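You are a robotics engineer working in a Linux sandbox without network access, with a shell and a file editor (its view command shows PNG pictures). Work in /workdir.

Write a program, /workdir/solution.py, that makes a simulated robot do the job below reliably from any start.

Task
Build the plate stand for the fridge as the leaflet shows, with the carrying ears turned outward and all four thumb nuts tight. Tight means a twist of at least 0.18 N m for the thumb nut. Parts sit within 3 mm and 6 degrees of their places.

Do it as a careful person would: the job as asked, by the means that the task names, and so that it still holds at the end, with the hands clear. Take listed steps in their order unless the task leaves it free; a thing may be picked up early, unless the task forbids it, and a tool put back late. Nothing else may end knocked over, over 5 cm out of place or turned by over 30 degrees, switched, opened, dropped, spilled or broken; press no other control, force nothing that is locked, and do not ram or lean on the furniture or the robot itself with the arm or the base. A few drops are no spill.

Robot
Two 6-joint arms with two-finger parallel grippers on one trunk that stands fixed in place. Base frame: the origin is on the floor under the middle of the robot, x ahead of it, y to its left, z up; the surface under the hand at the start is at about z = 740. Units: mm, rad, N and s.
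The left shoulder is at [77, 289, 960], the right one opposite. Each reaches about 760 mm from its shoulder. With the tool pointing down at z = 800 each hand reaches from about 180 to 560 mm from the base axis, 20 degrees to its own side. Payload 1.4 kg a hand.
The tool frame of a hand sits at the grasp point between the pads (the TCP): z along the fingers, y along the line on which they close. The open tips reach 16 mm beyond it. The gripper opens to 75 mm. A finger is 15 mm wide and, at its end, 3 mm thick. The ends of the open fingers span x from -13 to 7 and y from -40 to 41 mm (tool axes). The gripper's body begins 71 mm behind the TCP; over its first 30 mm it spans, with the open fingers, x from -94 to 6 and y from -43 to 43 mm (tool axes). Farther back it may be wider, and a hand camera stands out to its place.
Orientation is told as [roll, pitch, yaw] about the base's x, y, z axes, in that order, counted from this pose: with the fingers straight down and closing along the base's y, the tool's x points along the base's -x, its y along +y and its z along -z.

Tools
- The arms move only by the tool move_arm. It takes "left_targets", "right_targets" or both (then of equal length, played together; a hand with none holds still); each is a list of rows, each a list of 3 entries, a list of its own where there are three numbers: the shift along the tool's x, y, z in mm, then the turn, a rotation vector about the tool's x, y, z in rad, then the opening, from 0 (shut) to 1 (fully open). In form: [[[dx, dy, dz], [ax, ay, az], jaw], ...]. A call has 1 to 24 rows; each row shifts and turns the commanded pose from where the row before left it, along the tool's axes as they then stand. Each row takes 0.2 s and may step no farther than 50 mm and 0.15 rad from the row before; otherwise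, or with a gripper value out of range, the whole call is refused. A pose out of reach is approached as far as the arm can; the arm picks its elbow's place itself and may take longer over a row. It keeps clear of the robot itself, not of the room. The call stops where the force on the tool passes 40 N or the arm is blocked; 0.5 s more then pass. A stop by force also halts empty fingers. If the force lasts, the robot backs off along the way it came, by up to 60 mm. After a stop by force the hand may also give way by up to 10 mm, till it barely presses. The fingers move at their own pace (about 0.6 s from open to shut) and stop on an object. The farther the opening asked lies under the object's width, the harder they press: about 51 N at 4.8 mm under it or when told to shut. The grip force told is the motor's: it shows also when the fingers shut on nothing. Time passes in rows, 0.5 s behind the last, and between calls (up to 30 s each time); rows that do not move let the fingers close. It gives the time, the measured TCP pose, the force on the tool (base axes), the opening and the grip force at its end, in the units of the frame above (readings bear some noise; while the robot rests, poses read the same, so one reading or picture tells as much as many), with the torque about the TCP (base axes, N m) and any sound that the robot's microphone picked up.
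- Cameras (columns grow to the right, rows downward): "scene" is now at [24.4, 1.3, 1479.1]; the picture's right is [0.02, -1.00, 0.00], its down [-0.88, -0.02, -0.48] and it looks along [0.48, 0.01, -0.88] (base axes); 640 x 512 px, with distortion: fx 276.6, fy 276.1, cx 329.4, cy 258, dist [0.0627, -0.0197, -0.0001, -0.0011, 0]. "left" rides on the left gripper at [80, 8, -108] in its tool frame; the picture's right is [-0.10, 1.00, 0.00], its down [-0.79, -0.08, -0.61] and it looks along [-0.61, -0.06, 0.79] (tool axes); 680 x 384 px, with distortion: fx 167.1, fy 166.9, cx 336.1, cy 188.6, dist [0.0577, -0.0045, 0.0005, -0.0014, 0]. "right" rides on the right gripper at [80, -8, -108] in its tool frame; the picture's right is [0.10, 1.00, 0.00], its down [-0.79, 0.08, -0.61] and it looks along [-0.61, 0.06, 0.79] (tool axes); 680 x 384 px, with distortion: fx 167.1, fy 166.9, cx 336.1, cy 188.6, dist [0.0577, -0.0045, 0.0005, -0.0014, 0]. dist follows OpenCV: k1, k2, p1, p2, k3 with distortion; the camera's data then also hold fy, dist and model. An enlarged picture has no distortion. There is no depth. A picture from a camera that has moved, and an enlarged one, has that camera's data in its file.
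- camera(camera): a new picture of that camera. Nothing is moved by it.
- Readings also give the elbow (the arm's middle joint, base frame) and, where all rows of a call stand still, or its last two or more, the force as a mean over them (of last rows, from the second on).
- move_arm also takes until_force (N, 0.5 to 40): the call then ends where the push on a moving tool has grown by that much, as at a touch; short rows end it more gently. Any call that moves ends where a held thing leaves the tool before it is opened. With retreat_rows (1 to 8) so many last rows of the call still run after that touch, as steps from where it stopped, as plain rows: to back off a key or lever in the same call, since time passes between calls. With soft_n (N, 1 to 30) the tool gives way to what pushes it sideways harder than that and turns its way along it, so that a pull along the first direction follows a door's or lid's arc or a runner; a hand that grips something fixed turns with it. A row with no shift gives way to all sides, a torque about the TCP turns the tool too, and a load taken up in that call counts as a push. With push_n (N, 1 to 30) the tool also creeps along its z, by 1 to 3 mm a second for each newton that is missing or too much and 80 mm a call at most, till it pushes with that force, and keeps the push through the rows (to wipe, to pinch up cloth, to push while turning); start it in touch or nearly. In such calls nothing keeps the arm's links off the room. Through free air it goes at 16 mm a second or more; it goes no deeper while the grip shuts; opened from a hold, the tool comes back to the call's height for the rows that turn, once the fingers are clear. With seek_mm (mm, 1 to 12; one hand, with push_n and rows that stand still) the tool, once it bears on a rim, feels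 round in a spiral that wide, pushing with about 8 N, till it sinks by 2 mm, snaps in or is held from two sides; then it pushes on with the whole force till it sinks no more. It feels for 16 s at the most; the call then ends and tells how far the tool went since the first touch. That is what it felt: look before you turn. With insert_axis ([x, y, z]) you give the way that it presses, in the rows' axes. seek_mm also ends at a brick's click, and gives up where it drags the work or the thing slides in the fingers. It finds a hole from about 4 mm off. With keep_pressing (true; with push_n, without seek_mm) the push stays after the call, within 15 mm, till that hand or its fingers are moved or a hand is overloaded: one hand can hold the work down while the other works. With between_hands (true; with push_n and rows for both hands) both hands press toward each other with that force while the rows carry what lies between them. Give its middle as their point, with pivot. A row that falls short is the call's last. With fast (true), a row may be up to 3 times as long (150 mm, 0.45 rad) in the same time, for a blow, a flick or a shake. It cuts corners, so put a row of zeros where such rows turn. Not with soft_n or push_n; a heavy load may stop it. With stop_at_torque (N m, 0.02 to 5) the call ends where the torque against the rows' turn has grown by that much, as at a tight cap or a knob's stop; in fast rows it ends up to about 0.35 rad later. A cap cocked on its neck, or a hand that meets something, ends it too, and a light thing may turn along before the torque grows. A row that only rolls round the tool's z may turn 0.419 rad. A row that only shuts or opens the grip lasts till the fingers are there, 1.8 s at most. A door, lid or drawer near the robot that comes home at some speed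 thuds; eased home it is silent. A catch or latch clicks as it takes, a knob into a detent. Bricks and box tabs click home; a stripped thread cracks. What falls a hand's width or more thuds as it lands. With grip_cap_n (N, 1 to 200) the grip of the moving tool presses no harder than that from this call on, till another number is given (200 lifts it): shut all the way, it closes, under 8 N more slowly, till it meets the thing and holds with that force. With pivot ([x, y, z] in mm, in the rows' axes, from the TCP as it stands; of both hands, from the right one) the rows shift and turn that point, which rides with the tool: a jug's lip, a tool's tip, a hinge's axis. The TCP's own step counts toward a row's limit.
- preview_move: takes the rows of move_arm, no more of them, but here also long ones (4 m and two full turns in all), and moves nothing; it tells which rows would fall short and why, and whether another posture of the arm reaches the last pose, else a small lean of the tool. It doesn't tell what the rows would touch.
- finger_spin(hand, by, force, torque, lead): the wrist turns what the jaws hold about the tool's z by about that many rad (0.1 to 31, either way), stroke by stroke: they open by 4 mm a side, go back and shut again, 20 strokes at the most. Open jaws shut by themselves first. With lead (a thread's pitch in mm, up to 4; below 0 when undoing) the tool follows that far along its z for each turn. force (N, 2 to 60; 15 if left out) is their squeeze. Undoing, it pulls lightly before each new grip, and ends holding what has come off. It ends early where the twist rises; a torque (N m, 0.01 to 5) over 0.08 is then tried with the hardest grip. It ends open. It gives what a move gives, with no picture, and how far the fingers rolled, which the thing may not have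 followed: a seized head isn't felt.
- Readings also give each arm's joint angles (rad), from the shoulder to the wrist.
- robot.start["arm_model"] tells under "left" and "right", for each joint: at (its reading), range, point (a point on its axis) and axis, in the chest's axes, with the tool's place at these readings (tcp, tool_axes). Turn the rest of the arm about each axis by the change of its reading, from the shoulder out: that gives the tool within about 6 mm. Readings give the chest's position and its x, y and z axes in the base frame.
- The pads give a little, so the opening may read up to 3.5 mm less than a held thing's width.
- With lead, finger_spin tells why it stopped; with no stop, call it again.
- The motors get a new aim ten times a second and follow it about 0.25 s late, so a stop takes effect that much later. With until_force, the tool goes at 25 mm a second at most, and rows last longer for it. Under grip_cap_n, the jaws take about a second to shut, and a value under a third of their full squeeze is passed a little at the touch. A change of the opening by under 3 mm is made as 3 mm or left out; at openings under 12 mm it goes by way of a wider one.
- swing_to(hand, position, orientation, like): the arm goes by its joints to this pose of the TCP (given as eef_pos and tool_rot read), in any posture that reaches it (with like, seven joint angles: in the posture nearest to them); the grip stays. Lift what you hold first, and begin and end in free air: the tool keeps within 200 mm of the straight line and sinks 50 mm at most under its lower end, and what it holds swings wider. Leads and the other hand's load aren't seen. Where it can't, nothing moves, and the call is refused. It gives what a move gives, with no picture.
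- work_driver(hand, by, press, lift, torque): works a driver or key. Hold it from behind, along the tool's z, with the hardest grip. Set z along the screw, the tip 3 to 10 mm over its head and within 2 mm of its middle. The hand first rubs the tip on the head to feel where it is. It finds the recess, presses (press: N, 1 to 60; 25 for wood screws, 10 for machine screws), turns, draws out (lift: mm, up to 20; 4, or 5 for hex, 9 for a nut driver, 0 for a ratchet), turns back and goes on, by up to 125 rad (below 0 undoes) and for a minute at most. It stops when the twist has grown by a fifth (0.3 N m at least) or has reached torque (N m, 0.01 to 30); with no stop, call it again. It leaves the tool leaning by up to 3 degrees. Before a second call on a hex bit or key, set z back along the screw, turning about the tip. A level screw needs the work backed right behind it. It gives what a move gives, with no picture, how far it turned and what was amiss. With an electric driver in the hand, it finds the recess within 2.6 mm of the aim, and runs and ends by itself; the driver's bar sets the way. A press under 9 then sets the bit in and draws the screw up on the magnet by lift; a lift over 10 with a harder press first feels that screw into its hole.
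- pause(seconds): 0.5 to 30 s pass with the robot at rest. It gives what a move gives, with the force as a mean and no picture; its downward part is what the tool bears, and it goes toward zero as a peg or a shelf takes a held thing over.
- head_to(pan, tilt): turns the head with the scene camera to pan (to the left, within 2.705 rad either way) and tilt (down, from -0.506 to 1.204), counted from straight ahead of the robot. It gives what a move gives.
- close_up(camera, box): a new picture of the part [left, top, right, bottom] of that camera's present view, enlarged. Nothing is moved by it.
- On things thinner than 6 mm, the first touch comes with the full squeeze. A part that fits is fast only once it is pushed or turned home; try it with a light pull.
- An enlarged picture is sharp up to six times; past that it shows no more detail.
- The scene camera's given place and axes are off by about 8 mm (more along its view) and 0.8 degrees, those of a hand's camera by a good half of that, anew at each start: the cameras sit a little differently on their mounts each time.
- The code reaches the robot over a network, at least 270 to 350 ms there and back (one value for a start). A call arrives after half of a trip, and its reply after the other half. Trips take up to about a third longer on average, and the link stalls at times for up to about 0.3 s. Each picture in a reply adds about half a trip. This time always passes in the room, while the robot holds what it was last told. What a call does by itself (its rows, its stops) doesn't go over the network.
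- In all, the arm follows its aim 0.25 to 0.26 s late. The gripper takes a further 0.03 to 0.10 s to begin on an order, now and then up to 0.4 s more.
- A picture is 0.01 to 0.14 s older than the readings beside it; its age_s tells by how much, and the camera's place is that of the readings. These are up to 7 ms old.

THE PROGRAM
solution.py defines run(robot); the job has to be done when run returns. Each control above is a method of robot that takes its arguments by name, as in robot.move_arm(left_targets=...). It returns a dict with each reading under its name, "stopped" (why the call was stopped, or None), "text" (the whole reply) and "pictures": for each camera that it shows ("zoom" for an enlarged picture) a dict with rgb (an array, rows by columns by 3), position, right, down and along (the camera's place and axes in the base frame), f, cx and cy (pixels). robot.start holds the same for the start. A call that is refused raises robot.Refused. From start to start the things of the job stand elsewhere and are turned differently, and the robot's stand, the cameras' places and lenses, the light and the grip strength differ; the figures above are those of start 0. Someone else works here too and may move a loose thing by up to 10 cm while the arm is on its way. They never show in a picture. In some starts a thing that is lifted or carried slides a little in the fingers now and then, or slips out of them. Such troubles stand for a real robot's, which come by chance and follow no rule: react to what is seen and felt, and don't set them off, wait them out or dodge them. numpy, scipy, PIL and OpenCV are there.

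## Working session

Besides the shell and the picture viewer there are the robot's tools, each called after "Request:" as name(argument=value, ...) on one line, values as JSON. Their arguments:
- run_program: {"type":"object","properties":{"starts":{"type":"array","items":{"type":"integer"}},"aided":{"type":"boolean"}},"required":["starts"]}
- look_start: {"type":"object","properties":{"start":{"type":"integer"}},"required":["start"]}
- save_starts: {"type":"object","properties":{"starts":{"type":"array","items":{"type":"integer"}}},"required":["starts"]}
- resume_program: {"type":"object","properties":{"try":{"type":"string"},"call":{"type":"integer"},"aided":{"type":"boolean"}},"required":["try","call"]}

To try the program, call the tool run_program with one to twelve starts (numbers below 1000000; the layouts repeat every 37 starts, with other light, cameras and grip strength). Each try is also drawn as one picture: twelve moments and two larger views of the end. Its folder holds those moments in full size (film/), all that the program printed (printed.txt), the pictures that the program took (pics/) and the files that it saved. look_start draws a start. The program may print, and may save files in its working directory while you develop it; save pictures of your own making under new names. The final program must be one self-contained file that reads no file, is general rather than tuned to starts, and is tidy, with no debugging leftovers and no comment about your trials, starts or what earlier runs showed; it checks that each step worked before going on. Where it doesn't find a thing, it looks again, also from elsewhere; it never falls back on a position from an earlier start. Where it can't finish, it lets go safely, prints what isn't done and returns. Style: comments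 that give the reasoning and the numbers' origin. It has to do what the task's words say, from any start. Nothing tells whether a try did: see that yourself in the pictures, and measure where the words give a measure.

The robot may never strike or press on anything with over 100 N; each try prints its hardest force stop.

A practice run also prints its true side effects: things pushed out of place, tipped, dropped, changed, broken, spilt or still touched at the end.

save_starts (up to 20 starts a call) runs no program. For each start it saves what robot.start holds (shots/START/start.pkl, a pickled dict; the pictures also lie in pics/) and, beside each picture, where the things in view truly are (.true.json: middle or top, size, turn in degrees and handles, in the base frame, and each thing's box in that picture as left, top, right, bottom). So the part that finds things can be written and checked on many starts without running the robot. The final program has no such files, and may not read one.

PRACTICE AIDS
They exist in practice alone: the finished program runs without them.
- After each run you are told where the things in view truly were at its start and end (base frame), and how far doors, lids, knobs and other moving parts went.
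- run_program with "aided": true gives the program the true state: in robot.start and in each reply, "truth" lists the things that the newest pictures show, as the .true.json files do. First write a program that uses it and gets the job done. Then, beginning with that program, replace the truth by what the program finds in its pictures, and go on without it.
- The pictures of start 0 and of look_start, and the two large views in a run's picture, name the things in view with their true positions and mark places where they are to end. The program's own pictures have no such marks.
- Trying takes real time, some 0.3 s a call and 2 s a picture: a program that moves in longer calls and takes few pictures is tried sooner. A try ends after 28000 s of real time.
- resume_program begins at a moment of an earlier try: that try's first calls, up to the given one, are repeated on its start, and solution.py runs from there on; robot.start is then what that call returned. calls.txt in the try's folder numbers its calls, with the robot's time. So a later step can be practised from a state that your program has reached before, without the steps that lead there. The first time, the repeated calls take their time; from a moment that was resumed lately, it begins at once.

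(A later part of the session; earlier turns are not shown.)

```bash
cd /workdir; ls; wc -l p/*.py; cat build.sh; cat exp7.py; cat devrun.py
```

```text
L.sh
__pycache__
build.sh
bundle.py
data.py
dev.py
devrun.py
e1.py
ear.sh
ed.py
exp1.py
exp2.py
exp3.py
exp4.py
exp5.py
exp6.py
exp7.py
kin.py
mont.py
nuts.sh
p
p_bak1
p_bak2
p_bak3
p_bak4
p_bak5
p_bak6
pics
runs
shots
solution.py
src
start0
sv.sh
t_25.py
t_25b.py
t_28.py
t_bar.py
t_base.py
t_base2.py
t_base3.py
t_bundle.py
t_c27.py
t_cal.py
t_cal2.py
t_chart.py
t_col.py
t_col2.py
t_dims.py
t_e2.py
t_e68.py
t_ear.py
t_ear2.py
t_err.py
t_far.py
t_far2.py
t_far3.py
t_fing.py
t_fing2.py
t_first.py
t_flow.py
t_fr.py
t_grip.py
t_h13.py
t_h21.py
t_hold0.py
t_load.py
t_maps.py
t_n14.py
t_n7.py
t_n8.py
t_nd.py
t_nd2.py
t_nd3.py
t_nd4.py
t_np.py
t_nut2.py
t_nutcol.py
t_nuts.py
t_nutview.py
t_pitch.py
t_pl.py
t_pl2.py
t_plan.py
t_prev.py
t_prev2.py
t_prev3.py
t_prev4.py
t_prev5.py
t_prev6.py
t_s17.py
t_s18.py
t_sh2.py
t_sh3.py
t_shove.py
t_sl2.py
t_sleeve.py
t_smoke.py
t_st23.py
t_st24.py
t_stand.py
t_survey.py
t_sv2.py
t_tilt.py
t_v21.py
t_wh.py
tab.py
tmp
   142 p/10_geometry.py
   276 p/20_shapes.py
   274 p/30_vision.py
   253 p/40_survey.py
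   124 p/50_calibration.py
   241 p/60_arms.py
   613 p/70_planning.py
   847 p/80_job.py
  2770 total
#!/bin/sh
cd /workdir; cat p/[1-9]*.py "$@" > ${OUT:-solution.py}


def experiment(start):
    TODO = {21: [(BAR, 170, 248)], 29: ["stand", (EAR, 190, 286)], 28: [(NUT, 470, -104, "force")], 31: [(EAR, 223, 389)],
            25: [(SHORT, 766, -235), (SHORT, 754, -187)], 33: [(BAR, 646, 470)], 13: [(BAR, 680, 400)], 27: [(NUT, 194, -205), (NUT, 198, -275, "force")]}
    def fetch(job, kind, x, y, force=False):
        near = [p for p in job.parts if p.kind is kind]
        p = min(near, key=lambda p: norm(p.centre[:2] - (x, y)))
        log("TEXT fetch", kind.name, p.centre, p.close, p.good)
        if not force and can_take(job.room(without=p), job.arms, p):
            job.set_aside(p, []); return True
        if not p.close: return job.look_closer(kind, p.centre)
        blocker = None if force else job.in_the_way(p)
        if blocker: return job.set_aside(blocker, [(kind.body, shift(x, y) @ p.X) for x in (-180, -90, 0) for y in (-60, 0, 60)])
        plan = shove_plan(job.room(without=p), job.arms, p)
        log("TEXT plan", bool(plan))
        if plan: job.shove(p, *plan)
        return force or not plan
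    def assemble(job):
        for item in TODO[start % 37]:
            if item == "stand": job.persist(job.bring_stand_near); continue
            for _ in range(6):
                if job.persist(fetch, job, *item): break
    Job.assemble = assemble
    DEV["cap"] = 120


# ======================= development wrapper
import os, re, pickle, time, traceback, glob
np.set_printoptions(precision=2, suppress=True, linewidth=200)
LOG = open("log.txt", "a", buffering=1)
FRAMES = open("frames.pkl", "ab")
os.makedirs("ov", exist_ok=True); os.makedirs("st", exist_ok=True)
DEV = dict(calls=0, pics=0, view=None, t=0, truth=[], depth=0, fits=[])
def log(*a): print(f"[{DEV['calls']} t{DEV['t']:.0f}]" + " " * DEV["depth"], *a, file=LOG)
class Spy:
    def __init__(s, r): s.r = r; s.start = r.start; s.Refused = r.Refused
    def __getattr__(s, n):
        def f(**k):
            DEV["calls"] += 1
            if DEV["calls"] > DEV.get("cap", 1200): raise RuntimeError("cap")
            try: r = getattr(s.r, n)(**k)
            except s.Refused as e: log("REFUSED", n, e); raise
            DEV["t"] = r.get("time", DEV["t"])
            if r.get("truth"): DEV["truth"] = r["truth"]
            DEV["text"] = r.get("text", "")
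            if n == "close_up": DEV["pics"] += 1
            if r.get("stopped") or n in ("finger_spin",) or re.search("sound|hear|thud|crack|click", r.get("text", "")) or "seek_mm" in k: log("TEXT", n, re.sub(r"(left|right)_(joint|elbow|tool_rot).*\n|chest.*\n|head pan.*", "", r["text"]).replace("\n", " | ")[:900])
            return r
        return f
_vi = View.__init__
def _view_init(s, *a, **k): _vi(s, *a, **k); DEV["view"] = s; DEV["fits"] = []
View.__init__ = _view_init
_vf = View.fit
def _view_fit(s, *a, **k): f = _vf(s, *a, **k); DEV["fits"].append(f.good); return f
View.fit = _view_fit
def overlay(name, things, others=(), **more):
    v = DEV["view"]; bodies = {id(k.body): k.name for k in [STAND, *KIT]}
    pickle.dump(dict(name=name, call=DEV["calls"], pic=DEV["pics"], camera=v.camera, screens=[X for _, X in v.screens], truth=DEV["truth"], things=[(bodies[id(b)], X) for b, X in things], **more), FRAMES); FRAMES.flush()
    v = DEV["view"]; im = v.rgb[..., ::-1].copy()
    for t in things:
        for u in v.outline([t], [o for o in [*things, *others] if o is not t], gap=4)[1]: cv2.circle(im, tuple(np.round(u).astype(int)), 0, (0, 0, 255), -1)
    cv2.imwrite(f"ov/{DEV['calls']:04d}_{name}.jpg", im, [1, 92])
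TN = {"base": "plate stand base", "ring": "plate ring", "bar": "plate bar", "ear": "carrying ear"}
def vs_truth(kind, X):
    c = put(X, (0, 0, 96)) if kind is STAND else kind.centre(X)
    T = [t for t in DEV["truth"] if t["name"] == TN.get(kind.name, kind.name)]
    if not T: return ""
    t = min(T, key=lambda t: norm(c - t["centre"]))
    return f"err {c - t['centre']} tilt {t.get('tilt')} dyaw {(np.degrees(yaw_of(X)) - t['yaw'] + 45) % 90 - 45:.1f}"
def true_miss(kind, stand, X):
    """estimated minus true place of a part relative to the stand"""
    out = []
    for name, c in ((TN.get(kind.name, kind.name), kind.centre(stand @ X)), (TN["base"], put(stand, (0, 0, 96)))):
        T = [t for t in DEV["truth"] if t["name"] == name]
        if not T: return ""
        t = min(T, key=lambda t: norm(c - t["centre"])); out.append((c - t["centre"], t))
    return f"BIAS {stand[:3, :3].T @ (out[0][0] - out[1][0])} truetilt {out[0][1].get('tilt')}"
def wrap(cls, name, after=None, before=None):
    f = getattr(cls, name)
    def g(s, *a, **k):
        if before: before(s, *a, **k)
        DEV["depth"] += 1
        try: r = f(s, *a, **k)
        except SETBACKS as e:
            if not hasattr(e, "told"):
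                if not isinstance(e, Trouble): log("TROUBLE ARITH", traceback.format_exc())
                e.told = 1; log("TROUBLE in", name, e, np.array(DEV["fits"][-6:]))
                if name.startswith("see"): overlay("bad_" + name, [])
            raise
        finally: DEV["depth"] -= 1
        if after:
            try: after(s, r, *a, **k)
            except Exception: log("devfail", traceback.format_exc())
        return r
    setattr(cls, name, g)
def x6(T): x = untwist(T); return np.r_[x[:3], np.degrees(x[3:])]
def force(arm): return np.array(arm.rig.state[arm.side + "_contact_force"])
def a_stand(s, r, arm, view=None, also=()):
    log("stand", arm.side, np.array(DEV["fits"][-3:]), "local", x6(inv(s.cal.stand()) @ r), vs_truth(STAND, r))
    overlay("stand", [(b, r @ Y) for b, Y in s.group] + s.in_hand(arm))
    if arm.part:
        X = inv(r) @ arm.pose @ inv(arm.hold); h = put(X, arm.part.kind.holes)
        rods = np.array(RODS + [(0, 0)]); log("  holes off", np.array([p[:2] - rods[norm(rods - p[:2], axis=1).argmin()] for p in h]).ravel(), "z", h[:, 2], "tilt %.1f" % np.degrees(min(tilt_of(X), np.pi - tilt_of(X))), true_miss(arm.part.kind, r, X))
wrap(Job, "see_stand", a_stand)
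def a_hold(s, r, arm):
    log("hold", arm.side, "%.1f good %.2f n %d" % (arm.opening, r.good, r.count), "vs grip", x6(inv(arm.grip.held) @ arm.hold), vs_truth(arm.part.kind, arm.pose @ inv(arm.hold))); overlay("hold", s.in_hand(arm), tool=arm.pose, prior=DEV["prior"], opening=arm.opening)
wrap(Job, "see_hold", a_hold, lambda s, arm: DEV.update(prior=arm.hold))
def b_part(s, arm, part): DEV["was"] = part.centre
def a_part(s, r, arm, part):
    log("part", part.kind.name, part.centre, "moved", part.centre - DEV["was"], "tilt %.0f" % np.degrees(tilt_of(part.X)), "%.2f" % max(DEV["fits"][-4:]), vs_truth(part.kind, part.X)); overlay("part", s.loose())
wrap(Job, "see_part", a_part, b_part)
def a_survey(s, r, *a):
    log("survey", s.cal.stand()[:2, 3], "%.0f" % np.degrees(yaw_of(s.cal.stand())), vs_truth(STAND, s.cal.stand()), [(p.kind.name[:2], *map(int, p.centre), int(np.degrees(tilt_of(p.X))), round(p.good, 2)) for p in s.parts]); overlay("survey", s.stand_things() + s.loose())
wrap(Job, "survey", a_survey)
def a_closer(s, r, kind, target): log("CLOSER", target, [(p.kind.name[:2], *map(int, p.centre), int(np.degrees(tilt_of(p.X))), round(p.good, 2)) for p in s.parts if p.close]); overlay("closer", s.stand_things() + s.loose())
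wrap(Job, "look_closer", a_closer)
def a_feel(s, r, arm, X, radius): log("feel", radius, "off", (put(arm.pose @ inv(arm.hold), arm.part.kind.holes) - put(X, arm.part.kind.holes)).ravel(), "F", force(arm))
wrap(Job, "feel_down", a_feel)
def _view_fit2(s, *a, **k): f = _view_fit(s, *a, **k); DEV["fit"] = f; return f
View.fit = _view_fit2
def a_seated(s, r, arm, kind, Y):
    f = DEV["fit"]; log("SEATED" if r is not None else "SEATED NOT", kind.name, "good %.2f n %d" % (f.good, f.count), x6(inv(s.cal.stand() @ Y) @ f.X), vs_truth(kind, s.cal.stand() @ Y)); overlay("seated", s.stand_things() + [(kind.body, f.X)])
wrap(Job, "see_seat", a_seated)
wrap(Job, "straight", lambda s, r, arm, T, *a, **k: log("straight", T[:3, 3], "off", (arm.pose - T)[:3, 3], "%.1f deg" % np.degrees(angle_between(T, arm.pose)), "F", force(arm)))
wrap(Job, "travel", lambda s, r, arm, T, *a, **k: log("travel", arm.side, T[:3, 3], "off", (arm.pose - T)[:3, 3]))
wrap(Job, "calibrate", lambda s, r, arm: log("cal", arm.side, (s.cal.x[Calibration.ARM[arm.side]:][:18].reshape(3, 6) * [1, 1, 1, 57, 57, 57]).ravel()))
for n in ("carry_stand", "seat", "put_down", "set_aside", "screw", "let_go", "recover", "hunt", "hand_over", "lower"):
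    if hasattr(Job, n): wrap(Job, n, None, lambda s, *a, n=n, **k: log(n.upper()))
wrap(Job, "pick", lambda s, r, arm, *a: log("picked pitch %.0f" % np.degrees(tilt_of(arm.hold @ DOWN))), lambda s, arm, part, *a: log("PICK", arm.side, part.kind.name, part.centre))
wrap(Arm, "has_strayed", lambda s, r: r and log("TEXT STRAYED", s.side, (s.aim - s.read - s.sag) * 1000, s.read, re.sub(r"(left|right)_(joint|elbow|tool_rot|wrist|opening|gripper).*\n|chest.*\n|head pan.*", "", DEV["text"]).replace("\n", " | ")[:500]))
def a_nut(s, r, arm, X): log("nut", "%.2f" % max(DEV["fits"])); overlay("nut", [(NUT.body, r)])
wrap(Job, "see_nut", a_nut)
wrap(Job, "tighten", lambda s, r, arm, X, *a: log("TEXT TIGHTEN most %.2f at %.2f" % r, put(inv(s.cal.stand()), X[:3, 3])))
wrap(Job, "turn_nut", lambda s, r, arm, X, at, start, end, sq: log("turn %.2f-%.2f" % (start, end), sq, "z %.1f" % (X[2, 3] - TABLE), "tq %.2f" % arm.torque, force(arm), arm.opening))
wrap(Job, "shove", None, lambda s, part, arm, poses, way, drag: log("TEXT SHOVE", drag, part.kind.name, part.centre, way, arm.side, put(poses[1], (0, 0, TIP)), poses[1][:3, 2]))
wrap(Job, "take_stock", lambda s, r: log("STOCK done"))
wrap(Job, "give_up", None, lambda s, e: log("TROUBLE GIVE UP", e))
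for n in ("survey", "choose", "make_available", "bring_stand_near", "screw_anew", "begin"): wrap(Job, n)
KINDS = {k.name: k for k in [STAND, *KIT]}
class P(pickle.Pickler):
    def persistent_id(s, o):
        if isinstance(o, Kind): return o.name
        if isinstance(o, Spy): return "robot"
        if isinstance(o, type) and o.__name__ in globals() and o.__module__ == Job.__module__: return "class " + o.__name__
def save_state(s, *a, **k):
    log("STATE saved; cpu %.0f" % time.process_time()); P(open(f"st/{DEV['calls']}.pkl", "wb")).dump(s)
wrap(Job, "advance", None, save_state)
RESUME = None
def run(robot):
    spy = Spy(robot)
    if "experiment" in globals(): experiment(int(os.getcwd().split("start")[-1]))
    try:
        if RESUME:
            class U(pickle.Unpickler):
                def persistent_load(s, i): return spy if i == "robot" else globals()[i[6:]] if i.startswith("class ") else KINDS[i]
            job = U(open(RESUME, "rb")).load(); DEV["calls"] = int(os.path.basename(RESUME)[:-4]); job.assemble()
        else:
            Job(spy).build()
    except Exception:
        log(traceback.format_exc()); print(traceback.format_exc()[-600:])
    log("END cpu %.0f" % time.process_time(), DEV["pics"], "pics")
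```

```bash
cd /workdir; cat p/80_job.py
```

```text
# --------------------------------------------------------------------------------------- job

PITCH = 1.25  # of the rods' M8 thread
RUN_DOWN = 38.5  # from the thread's start, a nut needs six turns to get to its ear (rad)
TIGHT = 0.18  # as the task asks (N m)
TWIST_DOUBT = 0.1  # by how much friction and noise can make a twist read too high
NUT_OPEN = 38.0  # the jaws' opening between strokes
OFF_NUT = 24.0  # raised by this much from a nut, the fingertips are 1 cm over the rod's end
STRIKE = 0.3  # what a sighting loses in sureness for each closer look that doesn't bear it out
HOVER = 5.0  # a part is lined up this far over the rod's end
STAND_POINTS = np.array([(1.12 * x, 1.65 * y, 0) for x, y in RODS] + [(x, y, ROD_TOP) for x, y in RODS])


def park_pose(arm):
    """Up and to the side, out of the head camera's view of the table."""
    return shift(330, 400 * arm.sign, 1170) @ turn(2, 0.3 * arm.sign) @ turn(1, -1.1) @ DOWN


class Job:
    def __init__(self, robot):
        self.rig = Rig(robot)
        self.cal, self.arms = self.rig.cal, self.rig.arms
        self.chart = None
        self.parts = []  # the loose ones
        self.seated = []  # (kind, pose in the stand's frame)
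        self.lined_up = None  # (arm, kind, place) while a part is over its rods
        self.started, self.to_turn = None, 0.0  # the place of a nut that isn't tight yet, and how far it has to go
        self.failed = []  # where a tool was to take a part or to put it in, when that came to nothing
        self.ghosts = []  # where a part seemed to be, but wasn't on a closer look
        self.homes = {}  # for each kind, round what point its parts lay at first
        self.searched = []  # the places at which a hand's camera has looked for missing parts
        self.surveyed = False  # whether nothing has been taken away since the head camera's last look

    # ---- what is where

    @property
    def group(self):
        return [(STAND.body, np.eye(4))] + [(kind.body, Y) for kind, Y in self.seated]

    @property
    def wanted(self):
        """How many parts of each kind must lie about."""
        gone = [kind for kind, _ in self.seated] + [arm.part.kind for arm in self.arms if arm.part]
        return {kind: count - gone.count(kind) for kind, count in KIT.items()}

    def stand_things(self):
        return [(body, self.cal.stand() @ Y) for body, Y in self.group]

    def loose(self, without=None):
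        return [part.thing for part in self.parts if part is not without]

    def room(self, arm=None, without=None):
        other = arm and self.rig.other(arm)
        things = self.stand_things() + self.loose(without) + (self.in_hand(other) if arm else [])
        return Room(self.chart, things, other, failed=self.failed)

    def in_hand(self, arm):
        return [(arm.part.kind.body, arm.pose @ inv(arm.hold))] if arm.part else []

    def take_in_stand(self, name, q, view, fit):
        if not self.cal.saw_stand(name, q, view.camera, fit):
            self.cal.move_stand(fit.X)
            self.cal.saw_stand(name, q, view.camera, fit)

    def survey(self):
        """Parks the arms and finds the stand and the loose parts with the head camera."""
        for arm in self.arms:
            self.park(arm)
        picture = self.rig.overview()
        view = self.rig.scene_view(picture)
        fit = view.fit(self.group, self.cal.stand(), LEVEL, others=self.loose()) if self.chart else None
        if fit is None or fit.good < SURE:
            fit = max(filter(None, (fit, find_stand(view, self.group[1:]))), key=lambda f: f.good)
            if fit.good < LIKELY:
                raise Trouble("the base isn't to be seen")
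            self.cal.move_stand(fit.X)
        self.take_in_stand("scene", None, view, fit)
        view = self.rig.scene_view(picture)
        self.chart = Chart(view, self.stand_things() + self.loose())
        more = {kind: count + (count > 0) * sum(g.kind is kind for g in self.ghosts) for kind, count in self.wanted.items()}
        found = search(view, self.chart, self.cal.stand(), self.stand_things(), more)
        for part in found:
            part.good -= STRIKE * sum(map(part.is_near, self.ghosts))
        # What a hand's camera has seen is known better.
        close = [part for part in self.parts if part.close]
        found = [part for part in found if not any(map(part.is_near, close))]
        missed = [part for part in self.parts if not any(map(part.is_near, close + found))]
        for part in missed:
            # One that no longer shows is doubtful, unless the stand hides it now.
            if view.hidden(put(part.X, part.kind.corners), self.stand_things(), 3).mean() < 0.3:
                part.good = min(part.good, LIKELY) - 0.02
        self.keep(close + found + missed)
        self.chart, self.surveyed = Chart(view, self.stand_things() + self.loose()), True

    def keep(self, parts):
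        """Takes the surest so many of each kind for the loose parts."""
        parts = sorted((p for p in parts if p.good > DOUBTFUL), key=lambda p: (not p.close, -p.good))
        self.parts = [part for kind, count in self.wanted.items() for part in [p for p in parts if p.kind is kind][:count]]
        for kind in {part.kind for part in self.parts} - self.homes.keys():
            self.homes[kind] = np.median([p.centre for p in self.parts if p.kind is kind], axis=0)

    def outlooks(self, target, distances):
        """All (arm, tool pose, camera's place) from which a hand's camera has a point in view."""
        room = self.room()
        return [(arm, T, put(T, self.cal.mounts[arm.side][:3, 3]))
                for arm in self.arms for distance in distances for T in viewpoints(room, arm, target, distance)[1]]

    def look_closer(self, kind, target):
        """Finds the parts of a kind round a point anew, with a hand's camera from as nearly above as it can get."""
        square = np.array([(x, y, 0) for x in (-1, 0, 1) for y in (-1, 0, 1)])
        screens = self.stand_things() + [p.thing for p in self.parts if norm(p.centre - target) > 20]

        def cost(option):
            arm, T, eye = option
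            return np.arccos(unit(eye - target)[2]) + norm(eye - target) / 400 + angle_between(T, park_pose(arm)) / 8 \
                + 3 * np.mean(hidden(eye, target + 15 * square, screens, 3) | hidden(eye, target + 50 * square, [MOUNT], 3))

        options = self.outlooks(target, (220, 300, 400))
        if not options:
            return
        arm, T, _ = min(options, key=cost)
        self.go(arm, T, FULL)
        view = self.rig.look(arm, target + 110 * square, 200)
        for part in (p for p in self.parts if p.kind is kind):
            corners, others = put(part.X, kind.corners), [MOUNT, *self.stand_things(), *self.loose(part)]
            if np.mean(view.inside(view.pixels(corners)) & ~view.hidden(corners, others + view.screens, 3)) > 0.6:
                X, good = find_again(view, part, others, thorough=True)
                if good > SEEN:
                    part.X, part.good, part.close = X, max(good, part.good), True
                elif not part.close:
                    part.good -= STRIKE
                    self.ghosts.append(part)
        known = [p for p in self.parts if p.kind is not kind or p.close or p.good > SURE]
        lacking = self.wanted[kind] - sum(p.kind is kind for p in known)
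        found = search(view, self.chart, self.cal.stand(), self.stand_things() + [p.thing for p in known], {kind: lacking})
        found = [Part(kind, p.X, p.good, close=True) for p in found if p.good > SEEN and not any(map(p.is_near, known))]
        self.keep(found + [p for p in self.parts if not any(map(p.is_near, found))])

    def hunt(self, kind):
        """Looks closer at the table, piece by piece, till a part of a kind shows that way. False if none does.

        First come the place where such parts lay, and what the stand and the mounting plate hide from the head.
        """
        targets = np.array([(x, y, TABLE) for x in (200, 345, 495, 660) for y in np.arange(-480, 481, 160)])
        home = self.homes.get(kind, self.cal.stand()[:3, 3])
        likely = np.array([self.cal.stand()[:3, 3] + (120, 0, 0), home, (170, home[1], TABLE)])
        known = [part for part in self.parts if part.close]
        for target in targets[norm(targets[:, None] - likely, axis=2).min(1).argsort()]:
            if not any(norm(target - place) < 5 for place in self.searched):
                self.searched.append(target)
                self.look_closer(kind, target)
                if any(part.close and part not in known for part in self.parts):
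                    return True
        return False

    def take_stock(self):
        """Looks for the parts that the head camera doesn't show well, before the stand can come to block them."""
        for kind, count in self.wanted.items():
            for part in [p for p in self.parts if p.kind is kind and p.good < LIKELY]:
                self.look_closer(kind, part.centre)
            while sum(p.kind is kind and p.good >= LIKELY for p in self.parts) < count and self.hunt(kind):
                pass
            self.searched = []

    def see_stand(self, arm, view=None, also=()):
        """The stand's pose as a hand's camera sees it now."""
        view = view or self.rig.look(arm, put(self.cal.stand(), STAND_POINTS))
        others = [*also, *self.in_hand(arm), *hand_at(self.rig.other(arm).pose, self.rig.other(arm).opening)]
        fit = find_stand_again(view, self.group[1:], self.cal.stand(), others)
        if fit.good < LIKELY:
            raise Trouble("the base isn't where it was")
        # The parts in it have play, so the last word goes to its board and rods, if enough of them shows.
        whole = fit.X
        others += [(body, whole @ Y) for body, Y in self.group[1:]]
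        fit = view.fit(self.group[:1], whole, (3, 3, 3, 0.01, 0.01, 0.01), others=others, widths=(3, 2, 2))
        if fit.count < 30:
            return whole
        self.take_in_stand(arm.side, arm.read, view, fit)
        moved = self.cal.camera(arm.side, arm.read) @ inv(view.camera)
        fit = view.fit(self.group[:1], fit.X, (1, 1, 1, 0.002, 0.002, 0.002), inv(moved) @ self.cal.stand(), others=others, widths=(2, 2))
        view.move(moved)
        return moved @ fit.X

    def see_part(self, arm, part):
        """Finds a loose part, and those next to it, anew in a hand's camera."""
        reach = part.centre + np.clip(0.7 * part.kind.size, 30, 45) * np.vstack([np.eye(3), -np.eye(3)])
        view = self.rig.look(arm, np.vstack([put(part.X, part.kind.corners), reach]), 120)
        near = [p for p in self.parts if p is not part and norm(p.centre - part.centre) < 70]
        for p in [*near, part]:
            others = [MOUNT, *self.stand_things(), *self.loose(p)]
            X, good = find_again(view, p, others, thorough=p is part)
            if good > (SURE if p is not part else SEEN if p.kind is NUT else LIKELY):
                p.X, p.close = X, p is part
            elif p is part:
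                self.parts.remove(part)
                self.ghosts.append(part)
                raise Trouble(f"the {part.kind.name} isn't where it was")

    def see_hold(self, arm):
        """Measures how a part sits in the fingers."""
        self.check_hold(arm)
        kind, tool = arm.part.kind, arm.pose
        view = self.rig.look(arm, put(tool @ inv(arm.hold), kind.corners), 130)
        fit = find_held(view, kind, tool, arm.hold)
        arm.hold = inv(fit.X) @ tool
        return fit

    def holds(self, arm, askew=0.0):
        # The pads give, so a held thing may read up to 3.5 mm thin.
        return -4.5 < arm.opening - arm.grip.width < 3 + askew

    def check_hold(self, arm, askew=0.0):
        if not self.holds(arm, askew):
            name, arm.part = arm.part.kind.name, None
            raise Trouble(f"the {name} isn't in the hand as it should be")

    # ---- moves

    def go(self, arm, T, opening=None):
        """Takes a hand to T by a free way, once the other one is out of the way."""
        other = self.rig.other(arm)
        if other.jaw > 0 or other.part:
            self.park(other)
        self.travel(arm, T, opening)

    def travel(self, arm, T, opening=None):
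        self.rig.get_in_step(arm)
        if opening is not None:
            arm.jaw = min(opening, FULL)
        goal = arm.solve(T)
        postures = None if np.isnan(goal).any() else self.room(arm).route(arm, goal)
        if postures is None:
            raise Trouble(f"the {arm.side} hand has no free way")
        arm.way_out = None
        self.rig.follow({arm: arm.sweep(postures)}, free=True)
        arm.way_out = T

    def park(self, arm):
        if norm((arm.pose - park_pose(arm))[:3, 3]) > 40:
            self.travel(arm, park_pose(arm))

    def straight(self, arm, T, step=15.0, free=False):
        self.rig.follow({arm: arm.line(T, step)}, free)

    def approach(self, arm, T):
        """Goes straight to T in two moves; the first shows how the joints lag on this way."""
        near = T.copy()
        near[:3, 3] += 0.45 * (arm.pose - T)[:3, 3]
        self.straight(arm, near, free=True)
        self.straight(arm, T, 10)
        miss = (T - arm.pose)[:3, 3]
        if 3.5 < norm(miss) < 12:
            # Stretched far out, the joints have more friction than was learnt.
            self.straight(arm, shift(*miss) @ T, 4)
        if norm((arm.pose - T)[:3, 3]) > 9:
            arm.in_step = False
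            raise Trouble(f"the {arm.side} hand doesn't get to its grip")

    def begin(self):
        for arm in self.arms:
            self.rig.get_in_step(arm)
            # The hands start over the rods. Tipping them outward as they rise keeps them in reach.
            T = turn(1, -0.4) @ arm.pose
            T[:3, 3] = arm.pose[:3, 3] + (30, 0, 50)
            self.rig.follow({arm: arm.sweep([arm.solve(T), arm.solve(park_pose(arm))])}, free=True)
        self.rig.call("head_to", pan=0.0, tilt=1.03)

    def calibrate(self, arm):
        """Shows a hand's camera the stand from four postures that differ as much as they can."""
        q, T = viewpoints(self.room(), arm, put(self.cal.stand(), (0, 0, 80)), 340)
        lens, chosen, pictures = self.rig.lenses[arm.side], [], []
        novelty = -norm(q - np.median(q, axis=0), axis=1)
        while len(chosen) < 4:
            chosen.append(novelty.argmax())
            novelty = norm((q[:, None] - q[chosen]) * [2, 2, 2, 1, 1, 0.5], axis=2).min(1)
        for k in sorted(chosen, key=lambda k: T[k, 2, 2]):
            self.go(arm, T[k], FULL)
            pictures.append(self.rig.snap(arm.side, lens["f"] * np.array([-1, -1, 1, 0.13]) + [lens["cx"], lens["cy"]] * 2))
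            self.see_stand(arm, self.rig.hand_view(arm, pictures[-1]))
        self.cal.saw_fingertips(arm.side, pictures, arm.opening)

    # ---- the base

    def bring_stand_near(self):
        """Carries the base to where every nut can be reached from straight above."""
< truncated lines 286-551 >
...in(1.5 * k)))
        path = arm.solve(np.array(poses) @ arm.hold)
        if np.isnan(path).any():
            raise Trouble(f"the {arm.side} hand's way is out of reach")
        self.rig.follow({arm: path})

    def seat(self, arm, plan):
        """Lines the held part up over its rods, lowers it and lets go."""
        kind, planned = arm.part.kind, self.cal.stand()
        Y = inv(planned) @ plan["part"]
        top = BOSS_TOP if kind is RING else ROD_TOP
        entry = top - Y[2, 3]
        self.go(arm, shift(z=plan["clear"]) @ plan["part"] @ arm.hold)
        self.lined_up, amend = (arm, kind, Y), np.zeros(3)
        self.see_hold(arm)
        stand = self.see_stand(arm)
        if norm(put(stand, STAND_POINTS) - put(planned, STAND_POINTS), axis=1).max() > 12:
            raise Trouble("the base has been moved")

        def over(height):
            return stand @ shift(*amend) @ shift(z=height) @ Y @ arm.hold

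        for radius in (1.2, 2.0, 3.0, 2.0, 3.0):
            self.straight(arm, over(entry + HOVER), 12, free=True)
            stand = self.see_stand(arm)
            arm.way_out = over(plan["clear"])
            # The arm gives about 1 mm for each newton, so 6 mm too deep is a light touch.
            self.feel_down(arm, over(entry - (10 if kind is NUT else 6)) @ inv(arm.hold), radius)
            if kind is not NUT:
                self.straight(arm, over(max(entry - 12, -2)), 4)
            self.cal.move_stand(self.cal.stand(), 1)
            self.see_hold(arm)
            stand = self.see_stand(arm)
            holes = put(inv(stand) @ arm.pose @ inv(arm.hold), kind.holes)
            # A hole that is lower than the rod's end, and not beside the rod, is on it.
            near = norm((holes - put(Y, kind.holes))[:, :2], axis=1).max() < 6
            if near and holes[:, 2].max() - amend[2] < top - {RING: 2.5, NUT: 3.5}.get(kind, 6):
                break
            if near and kind in (SHORT, LONG, NUT):
                # It bears on the rod's end. That tells its distance from the camera better than its size does.
                ray = holes[0] - (inv(stand) @ self.cal.camera(arm.side, arm.read))[:3, 3]
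                amend = ray * np.clip(holes[0, 2] - top, -2, 5) / min(ray[2], -0.6 * norm(ray))
            self.straight(arm, over(entry + HOVER + 8), 8)
            self.see_hold(arm)
        else:
            raise Trouble(f"the {kind.name} doesn't go on")
        if kind is NUT:
            self.has_seated(kind, Y)
            arm.part = None
            return self.screw(arm, arm.pose @ inv(arm.hold))
        self.lower(arm, plan, over(0), Y)

    def lower(self, arm, plan, home, Y):
        """Takes a part that is on its rods down to its place Y, where the tool is at `home`, and lets go."""
        part, hold, height = arm.part, arm.hold, np.inf
        before = plan["before"] @ inv(plan["tool"]) @ shift(z=plan["drop"]) @ home
        for attempt in range(3):
            if attempt:
                # It hangs on its rods: the hand goes back to it the way it left.
                self.parts.append(Part(part.kind, self.cal.stand() @ shift(z=height) @ Y))
                try:
                    self.go(arm, before, arm.grip.width + 9)
                finally:
                    self.parts.pop()
                self.approach(arm, shift(z=max(height, plan["drop"])) @ home)
                self.rig.set_jaws({arm: 0})
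                self.has_taken(arm, part, arm.grip.as_held(hold), arm.pose)
            # A sleeve's chamfer leads it over the rod's shoulder; a flat part has to feel its way.
            for radius in (1.2, 2.0, 3.0) * (len(part.kind.holes) > 1 or attempt > 0):
                T = shift(z=max(plan["drop"] - 3, min(SHOULDER - Y[2, 3], height) - 6)) @ home
                self.feel_down(arm, T @ inv(arm.hold), radius)
                if (arm.pose - T)[2, 3] < 4.5:
                    break
            self.straight(arm, shift(z=plan["drop"] - 1) @ home, 10)
            self.let_go(arm, before)
            height = self.height_in_stand(arm, part.kind, Y)
            if height is None:
                raise Trouble(f"the {part.kind.name} isn't in its place")
            # The camera tells a height to 2.5 mm.
            if height < 2.5 + attempt:
                return self.has_seated(part.kind, Y)
        raise Trouble(f"the {part.kind.name} is stuck on its way down")

    def has_seated(self, kind, Y):
        self.seated.append((kind, Y))
        self.lined_up, self.searched = None, []
        if kind is NUT:
            self.started, self.to_turn = Y, RUN_DOWN

    def see_seat(self, arm, kind, Y):
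        """How high over its place a hand's camera shows a part from where it is; None if it isn't there."""
        X = self.see_stand(arm, also=[(kind.body, self.cal.stand() @ Y)]) @ Y
        view = self.rig.look(arm, put(X, kind.corners), 130)
        # It may also have caught on the boss or on the rod's shoulder.
        for caught in (0, (BOSS_TOP if kind is RING else SHOULDER) - Y[2, 3]):
            fit = view.fit([(kind.body, np.eye(4))], shift(z=caught) @ X, (1, 1, 3, 0.01, 0.01, 0.01),
                           others=self.stand_things(), widths=(8, 6, 4, 3, 2, 2))
            # Besides its play on the rod, a part seems up to 4 mm off along the line of sight.
            off = kind.centre(fit.X) - kind.centre(X)
            if fit.count > 40 and fit.good > (SURE if caught else LIKELY) and norm(off[:2]) < 5.5 and off[2] > -5:
                return off[2]
        return None

    def height_in_stand(self, arm, kind, Y, look_here=True):
        """Looks for a part at its place; if it doesn't show, then also from the three sides that show most of it."""
        self.cal.move_stand(self.cal.stand(), 1)
        height = self.see_seat(arm, kind, Y) if look_here else None
        if height is not None:
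            return height
        X, things = self.cal.stand() @ Y, self.stand_things()
        self.parts.append(Part(kind, X))
        try:
            lookers, poses, eyes = zip(*self.outlooks(kind.centre(X), (220, 280, 340)))
            eyes = np.array(eyes)
            shown = np.array([np.mean(~hidden(eye, put(X, kind.corners), things, -0.5)) for eye in eyes])
            # From straight above, a part's height doesn't show. Near by and with the same hand is best.
            shown -= 0.5 * unit(eyes - kind.centre(X))[:, 2] ** 4 + norm(eyes - kind.centre(X), axis=1) / 1000
            shown -= [0.1 * (looker is not arm) for looker in lookers]
            for _ in range(3):
                k = shown.argmax()
                self.go(lookers[k], poses[k], FULL)
                height = self.see_seat(lookers[k], kind, Y)
                if height is not None:
                    break
                shown -= ramp(norm(eyes - eyes[k], axis=1), 200, 0)
            return height
        finally:
            self.parts.pop()

    # ---- nuts

    def see_nut(self, arm, X):
        """The nut between the fingers anew; it stays upright and turned as X is."""
        view = self.rig.look(arm, put(X, NUT.corners), 130)
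        fit = find_held(view, NUT, arm.pose, inv(X) @ arm.pose)
        if fit.good < LIKELY or abs(arm.opening - NUT.grips[0].width) > 4.5:
            raise Trouble("the fingers have lost the nut")
        return shift(*(NUT.centre(fit.X) - NUT.centre(X))) @ X

    def turn_nut(self, arm, X, at, start, end, squeeze):
        """Goes back from an angle to the start with open jaws, grips the nut at X, and turns it clockwise to the end."""
        path, jaws = [], []
        if start != at:
            back = rolling(arm, X, at, start, 0.42)
            path, jaws = [arm.q, *back, back[-1], back[-1]], [NUT_OPEN] * (len(back) + 2)
        # Leading it down by half a millimetre more for each rad makes the thread catch.
        forth = rolling(arm, X, start, end, 0.33, (PITCH / (2 * np.pi) + 0.5) * (end - start))
        self.rig.follow({arm: np.vstack([*path, forth])}, jaws=jaws + [0], fast=True, grip_cap_n=squeeze)

    def tighten(self, arm, X, at, start):
        """Turns on with the full grip in small steps; tells the greatest twist, and the angle reached.

        On a tight nut the pads slip at 0.1 to 0.6 N m, by where they are on its twelve flats,
        so the steps go on for a good flat. Each adds 0.15 N m at most.
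        """
        most = 0.0
        for _ in range(13):
            self.turn_nut(arm, X, at, start, start + 0.05, 200)
            at = start = start + 0.05
            most = max(most, arm.torque - TWIST_DOUBT)
            if most > 1.5 * TIGHT:
                break
        return most, at

    def screw(self, arm, X):
        """Runs the nut at X, which the fingers are on, down its rod and tightens it."""
        X = upright(X)
        arm.way_out = shift(z=OFF_NUT) @ X @ NUT.grips[0].held
        (first, last), at, start = stroke(arm, X), 0.0, 0.0
        for _ in range(6):
            while self.to_turn > 0:
                # So light a grip just slips when the nut gets home.
                self.turn_nut(arm, X, at, start, last, 10)
                self.to_turn -= last - start
                X, at, start = self.see_nut(arm, X), last, first
            most, at = self.tighten(arm, X, at, max(first, (first + last) / 2 - 0.35))
            height = (inv(self.see_stand(arm) @ self.started) @ X)[2, 3]
            if most > TIGHT:
                break
            self.to_turn, start = max(4.0, (height - 2) * 2 * np.pi / PITCH), first
        self.rig.set_jaws({arm: NUT_OPEN})
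        arm.way_out = shift(z=OFF_NUT) @ arm.pose
        self.straight(arm, arm.way_out, 12)
        # The camera tells a nut's height to 2.5 mm.
        if most < TIGHT or height > 4:
            raise Trouble("a nut doesn't get tight on its ear")
        self.started, self.searched = None, []
        print(f"A thumb nut is tight, with a twist of {most:.2f} N m or more.")

    def screw_anew(self):
        """Takes hold of the nut that has been started, if it is still on its rod, and goes on with it."""
        Y, grip = self.started, NUT.grips[0]
        rest = [(kind, place) for kind, place in self.seated if place is not Y]
        things = [(STAND.body, self.cal.stand())] + [(kind.body, self.cal.stand() @ place) for kind, place in rest]
        ways = {arm: fits(Room(self.chart, things + self.loose()), arm, NUT, self.cal.stand(), Y, [grip]) for arm in self.arms}
        arm = min(ways, key=lambda arm: ways[arm].cost[0])
        if np.isinf(ways[arm].cost[0]):
            raise Trouble("no hand gets at a nut that isn't tight")
        X = ways[arm][0]["part"]
        self.go(arm, shift(z=OFF_NUT + 6) @ X @ grip.held, NUT_OPEN)
        X = shift(z=3) @ self.see_stand(arm) @ inv(self.cal.stand()) @ X
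        fit = find_in_air(self.rig.look(arm, put(X, NUT.corners), 130), NUT, X, [])
        if fit.good < SEEN:
            self.seated, self.started = rest, None
            raise Trouble("a nut has come off its rod")
        X = shift(*(NUT.centre(fit.X) - NUT.centre(X))) @ X
        self.approach(arm, X @ grip.held)
        self.rig.set_jaws({arm: 0}, 10)
        self.screw(arm, X)

    # ---- the whole

    def open_places(self, kind, places):
        """Those of a step's places that are still empty."""
        return [place for place in places
                if not any(k is kind and norm(kind.centre(Y) - kind.centre(place)) < 5 for k, Y in self.seated)]

    def back_out(self):
        """Takes the hands straight out of whatever they are in; only a well held part comes along."""
        for arm in self.arms:
            if arm.part and not self.holds(arm):
                arm.part = None
            if not arm.part and arm.jaw == 0:
                self.rig.set_jaws({arm: max(arm.opening, arm.grip.width if arm.grip else 0) + 10})
            if arm.way_out is not None and apart(arm.way_out, arm.pose) > 10:
                T, arm.way_out = arm.way_out, None
                self.straight(arm, T, 10)

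    def recover(self):
        """After a step has gone wrong: looks at the table anew and empties the hands."""
        self.back_out()
        self.survey()
        for arm in self.arms:
            if arm.part:
                self.lined_up = None
                self.put_down(arm, [(spot, 0.0) for spot in spots(self.room(), arm.part.kind, 20)] + [(arm.part, 30.0)])
        if self.lined_up:
            # A part that has slipped out over its rod may have slid into its place.
            (arm, kind, Y), self.lined_up = self.lined_up, None
            height = 0.0 if kind is NUT else self.height_in_stand(arm, kind, Y, look_here=False)
            if height is not None and height < 4:
                self.has_seated(kind, Y)
                self.survey()
            elif height is not None:
                # It hangs at the rod's end, from where it can be lifted off like any loose part.
                self.keep([Part(kind, shift(z=height) @ self.cal.stand() @ Y, close=True), *self.parts])

    def persist(self, step, *arguments):
        """Does a step, anew after each setback."""
        for attempt in range(6):
            try:
                if attempt:
                    self.recover()
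                return step(*arguments)
            except SETBACKS as setback:
                last = setback
        raise last

    def assemble(self):
        for kind, places in STEPS:
            if self.open_places(kind, places) and kind in (RING, BAR, NUT):
                self.persist(self.survey)
            # Enough for each part to need two stops, a search and its way cleared.
            for _ in range(8 * len(places) + 20):
                if not self.open_places(kind, places) and self.started is None:
                    break
                self.persist(self.advance, kind, places)
            else:
                raise Trouble(f"the {kind.name} gets no nearer to its place")

    def build(self):
        try:
            self.persist(self.begin)
            self.persist(self.survey)
            for arm in self.arms:
                self.persist(self.calibrate, arm)
            self.persist(self.take_stock)
            self.assemble()
            self.persist(self.survey)
        except SETBACKS as setback:
            self.give_up(setback)
        else:
            print("The plate stand is built, and its four thumb nuts are tight.")

    def give_up(self, setback):
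        """Puts down what is held, takes the hands away, and tells what is left to do."""
        self.lined_up = None
        for step in (self.recover, self.back_out, *(functools.partial(self.park, arm) for arm in self.arms)):
            with contextlib.suppress(*SETBACKS):
                step()
        left = [f"{len(self.open_places(*step))} x {step[0].name}" for step in STEPS if self.open_places(*step)]
        print(f"Not finished, as {setback}. Still to fit: {', '.join(left) or 'nothing'}.",
              "One nut isn't tight." * (self.started is not None))


def run(robot):
    Job(robot).build()
```

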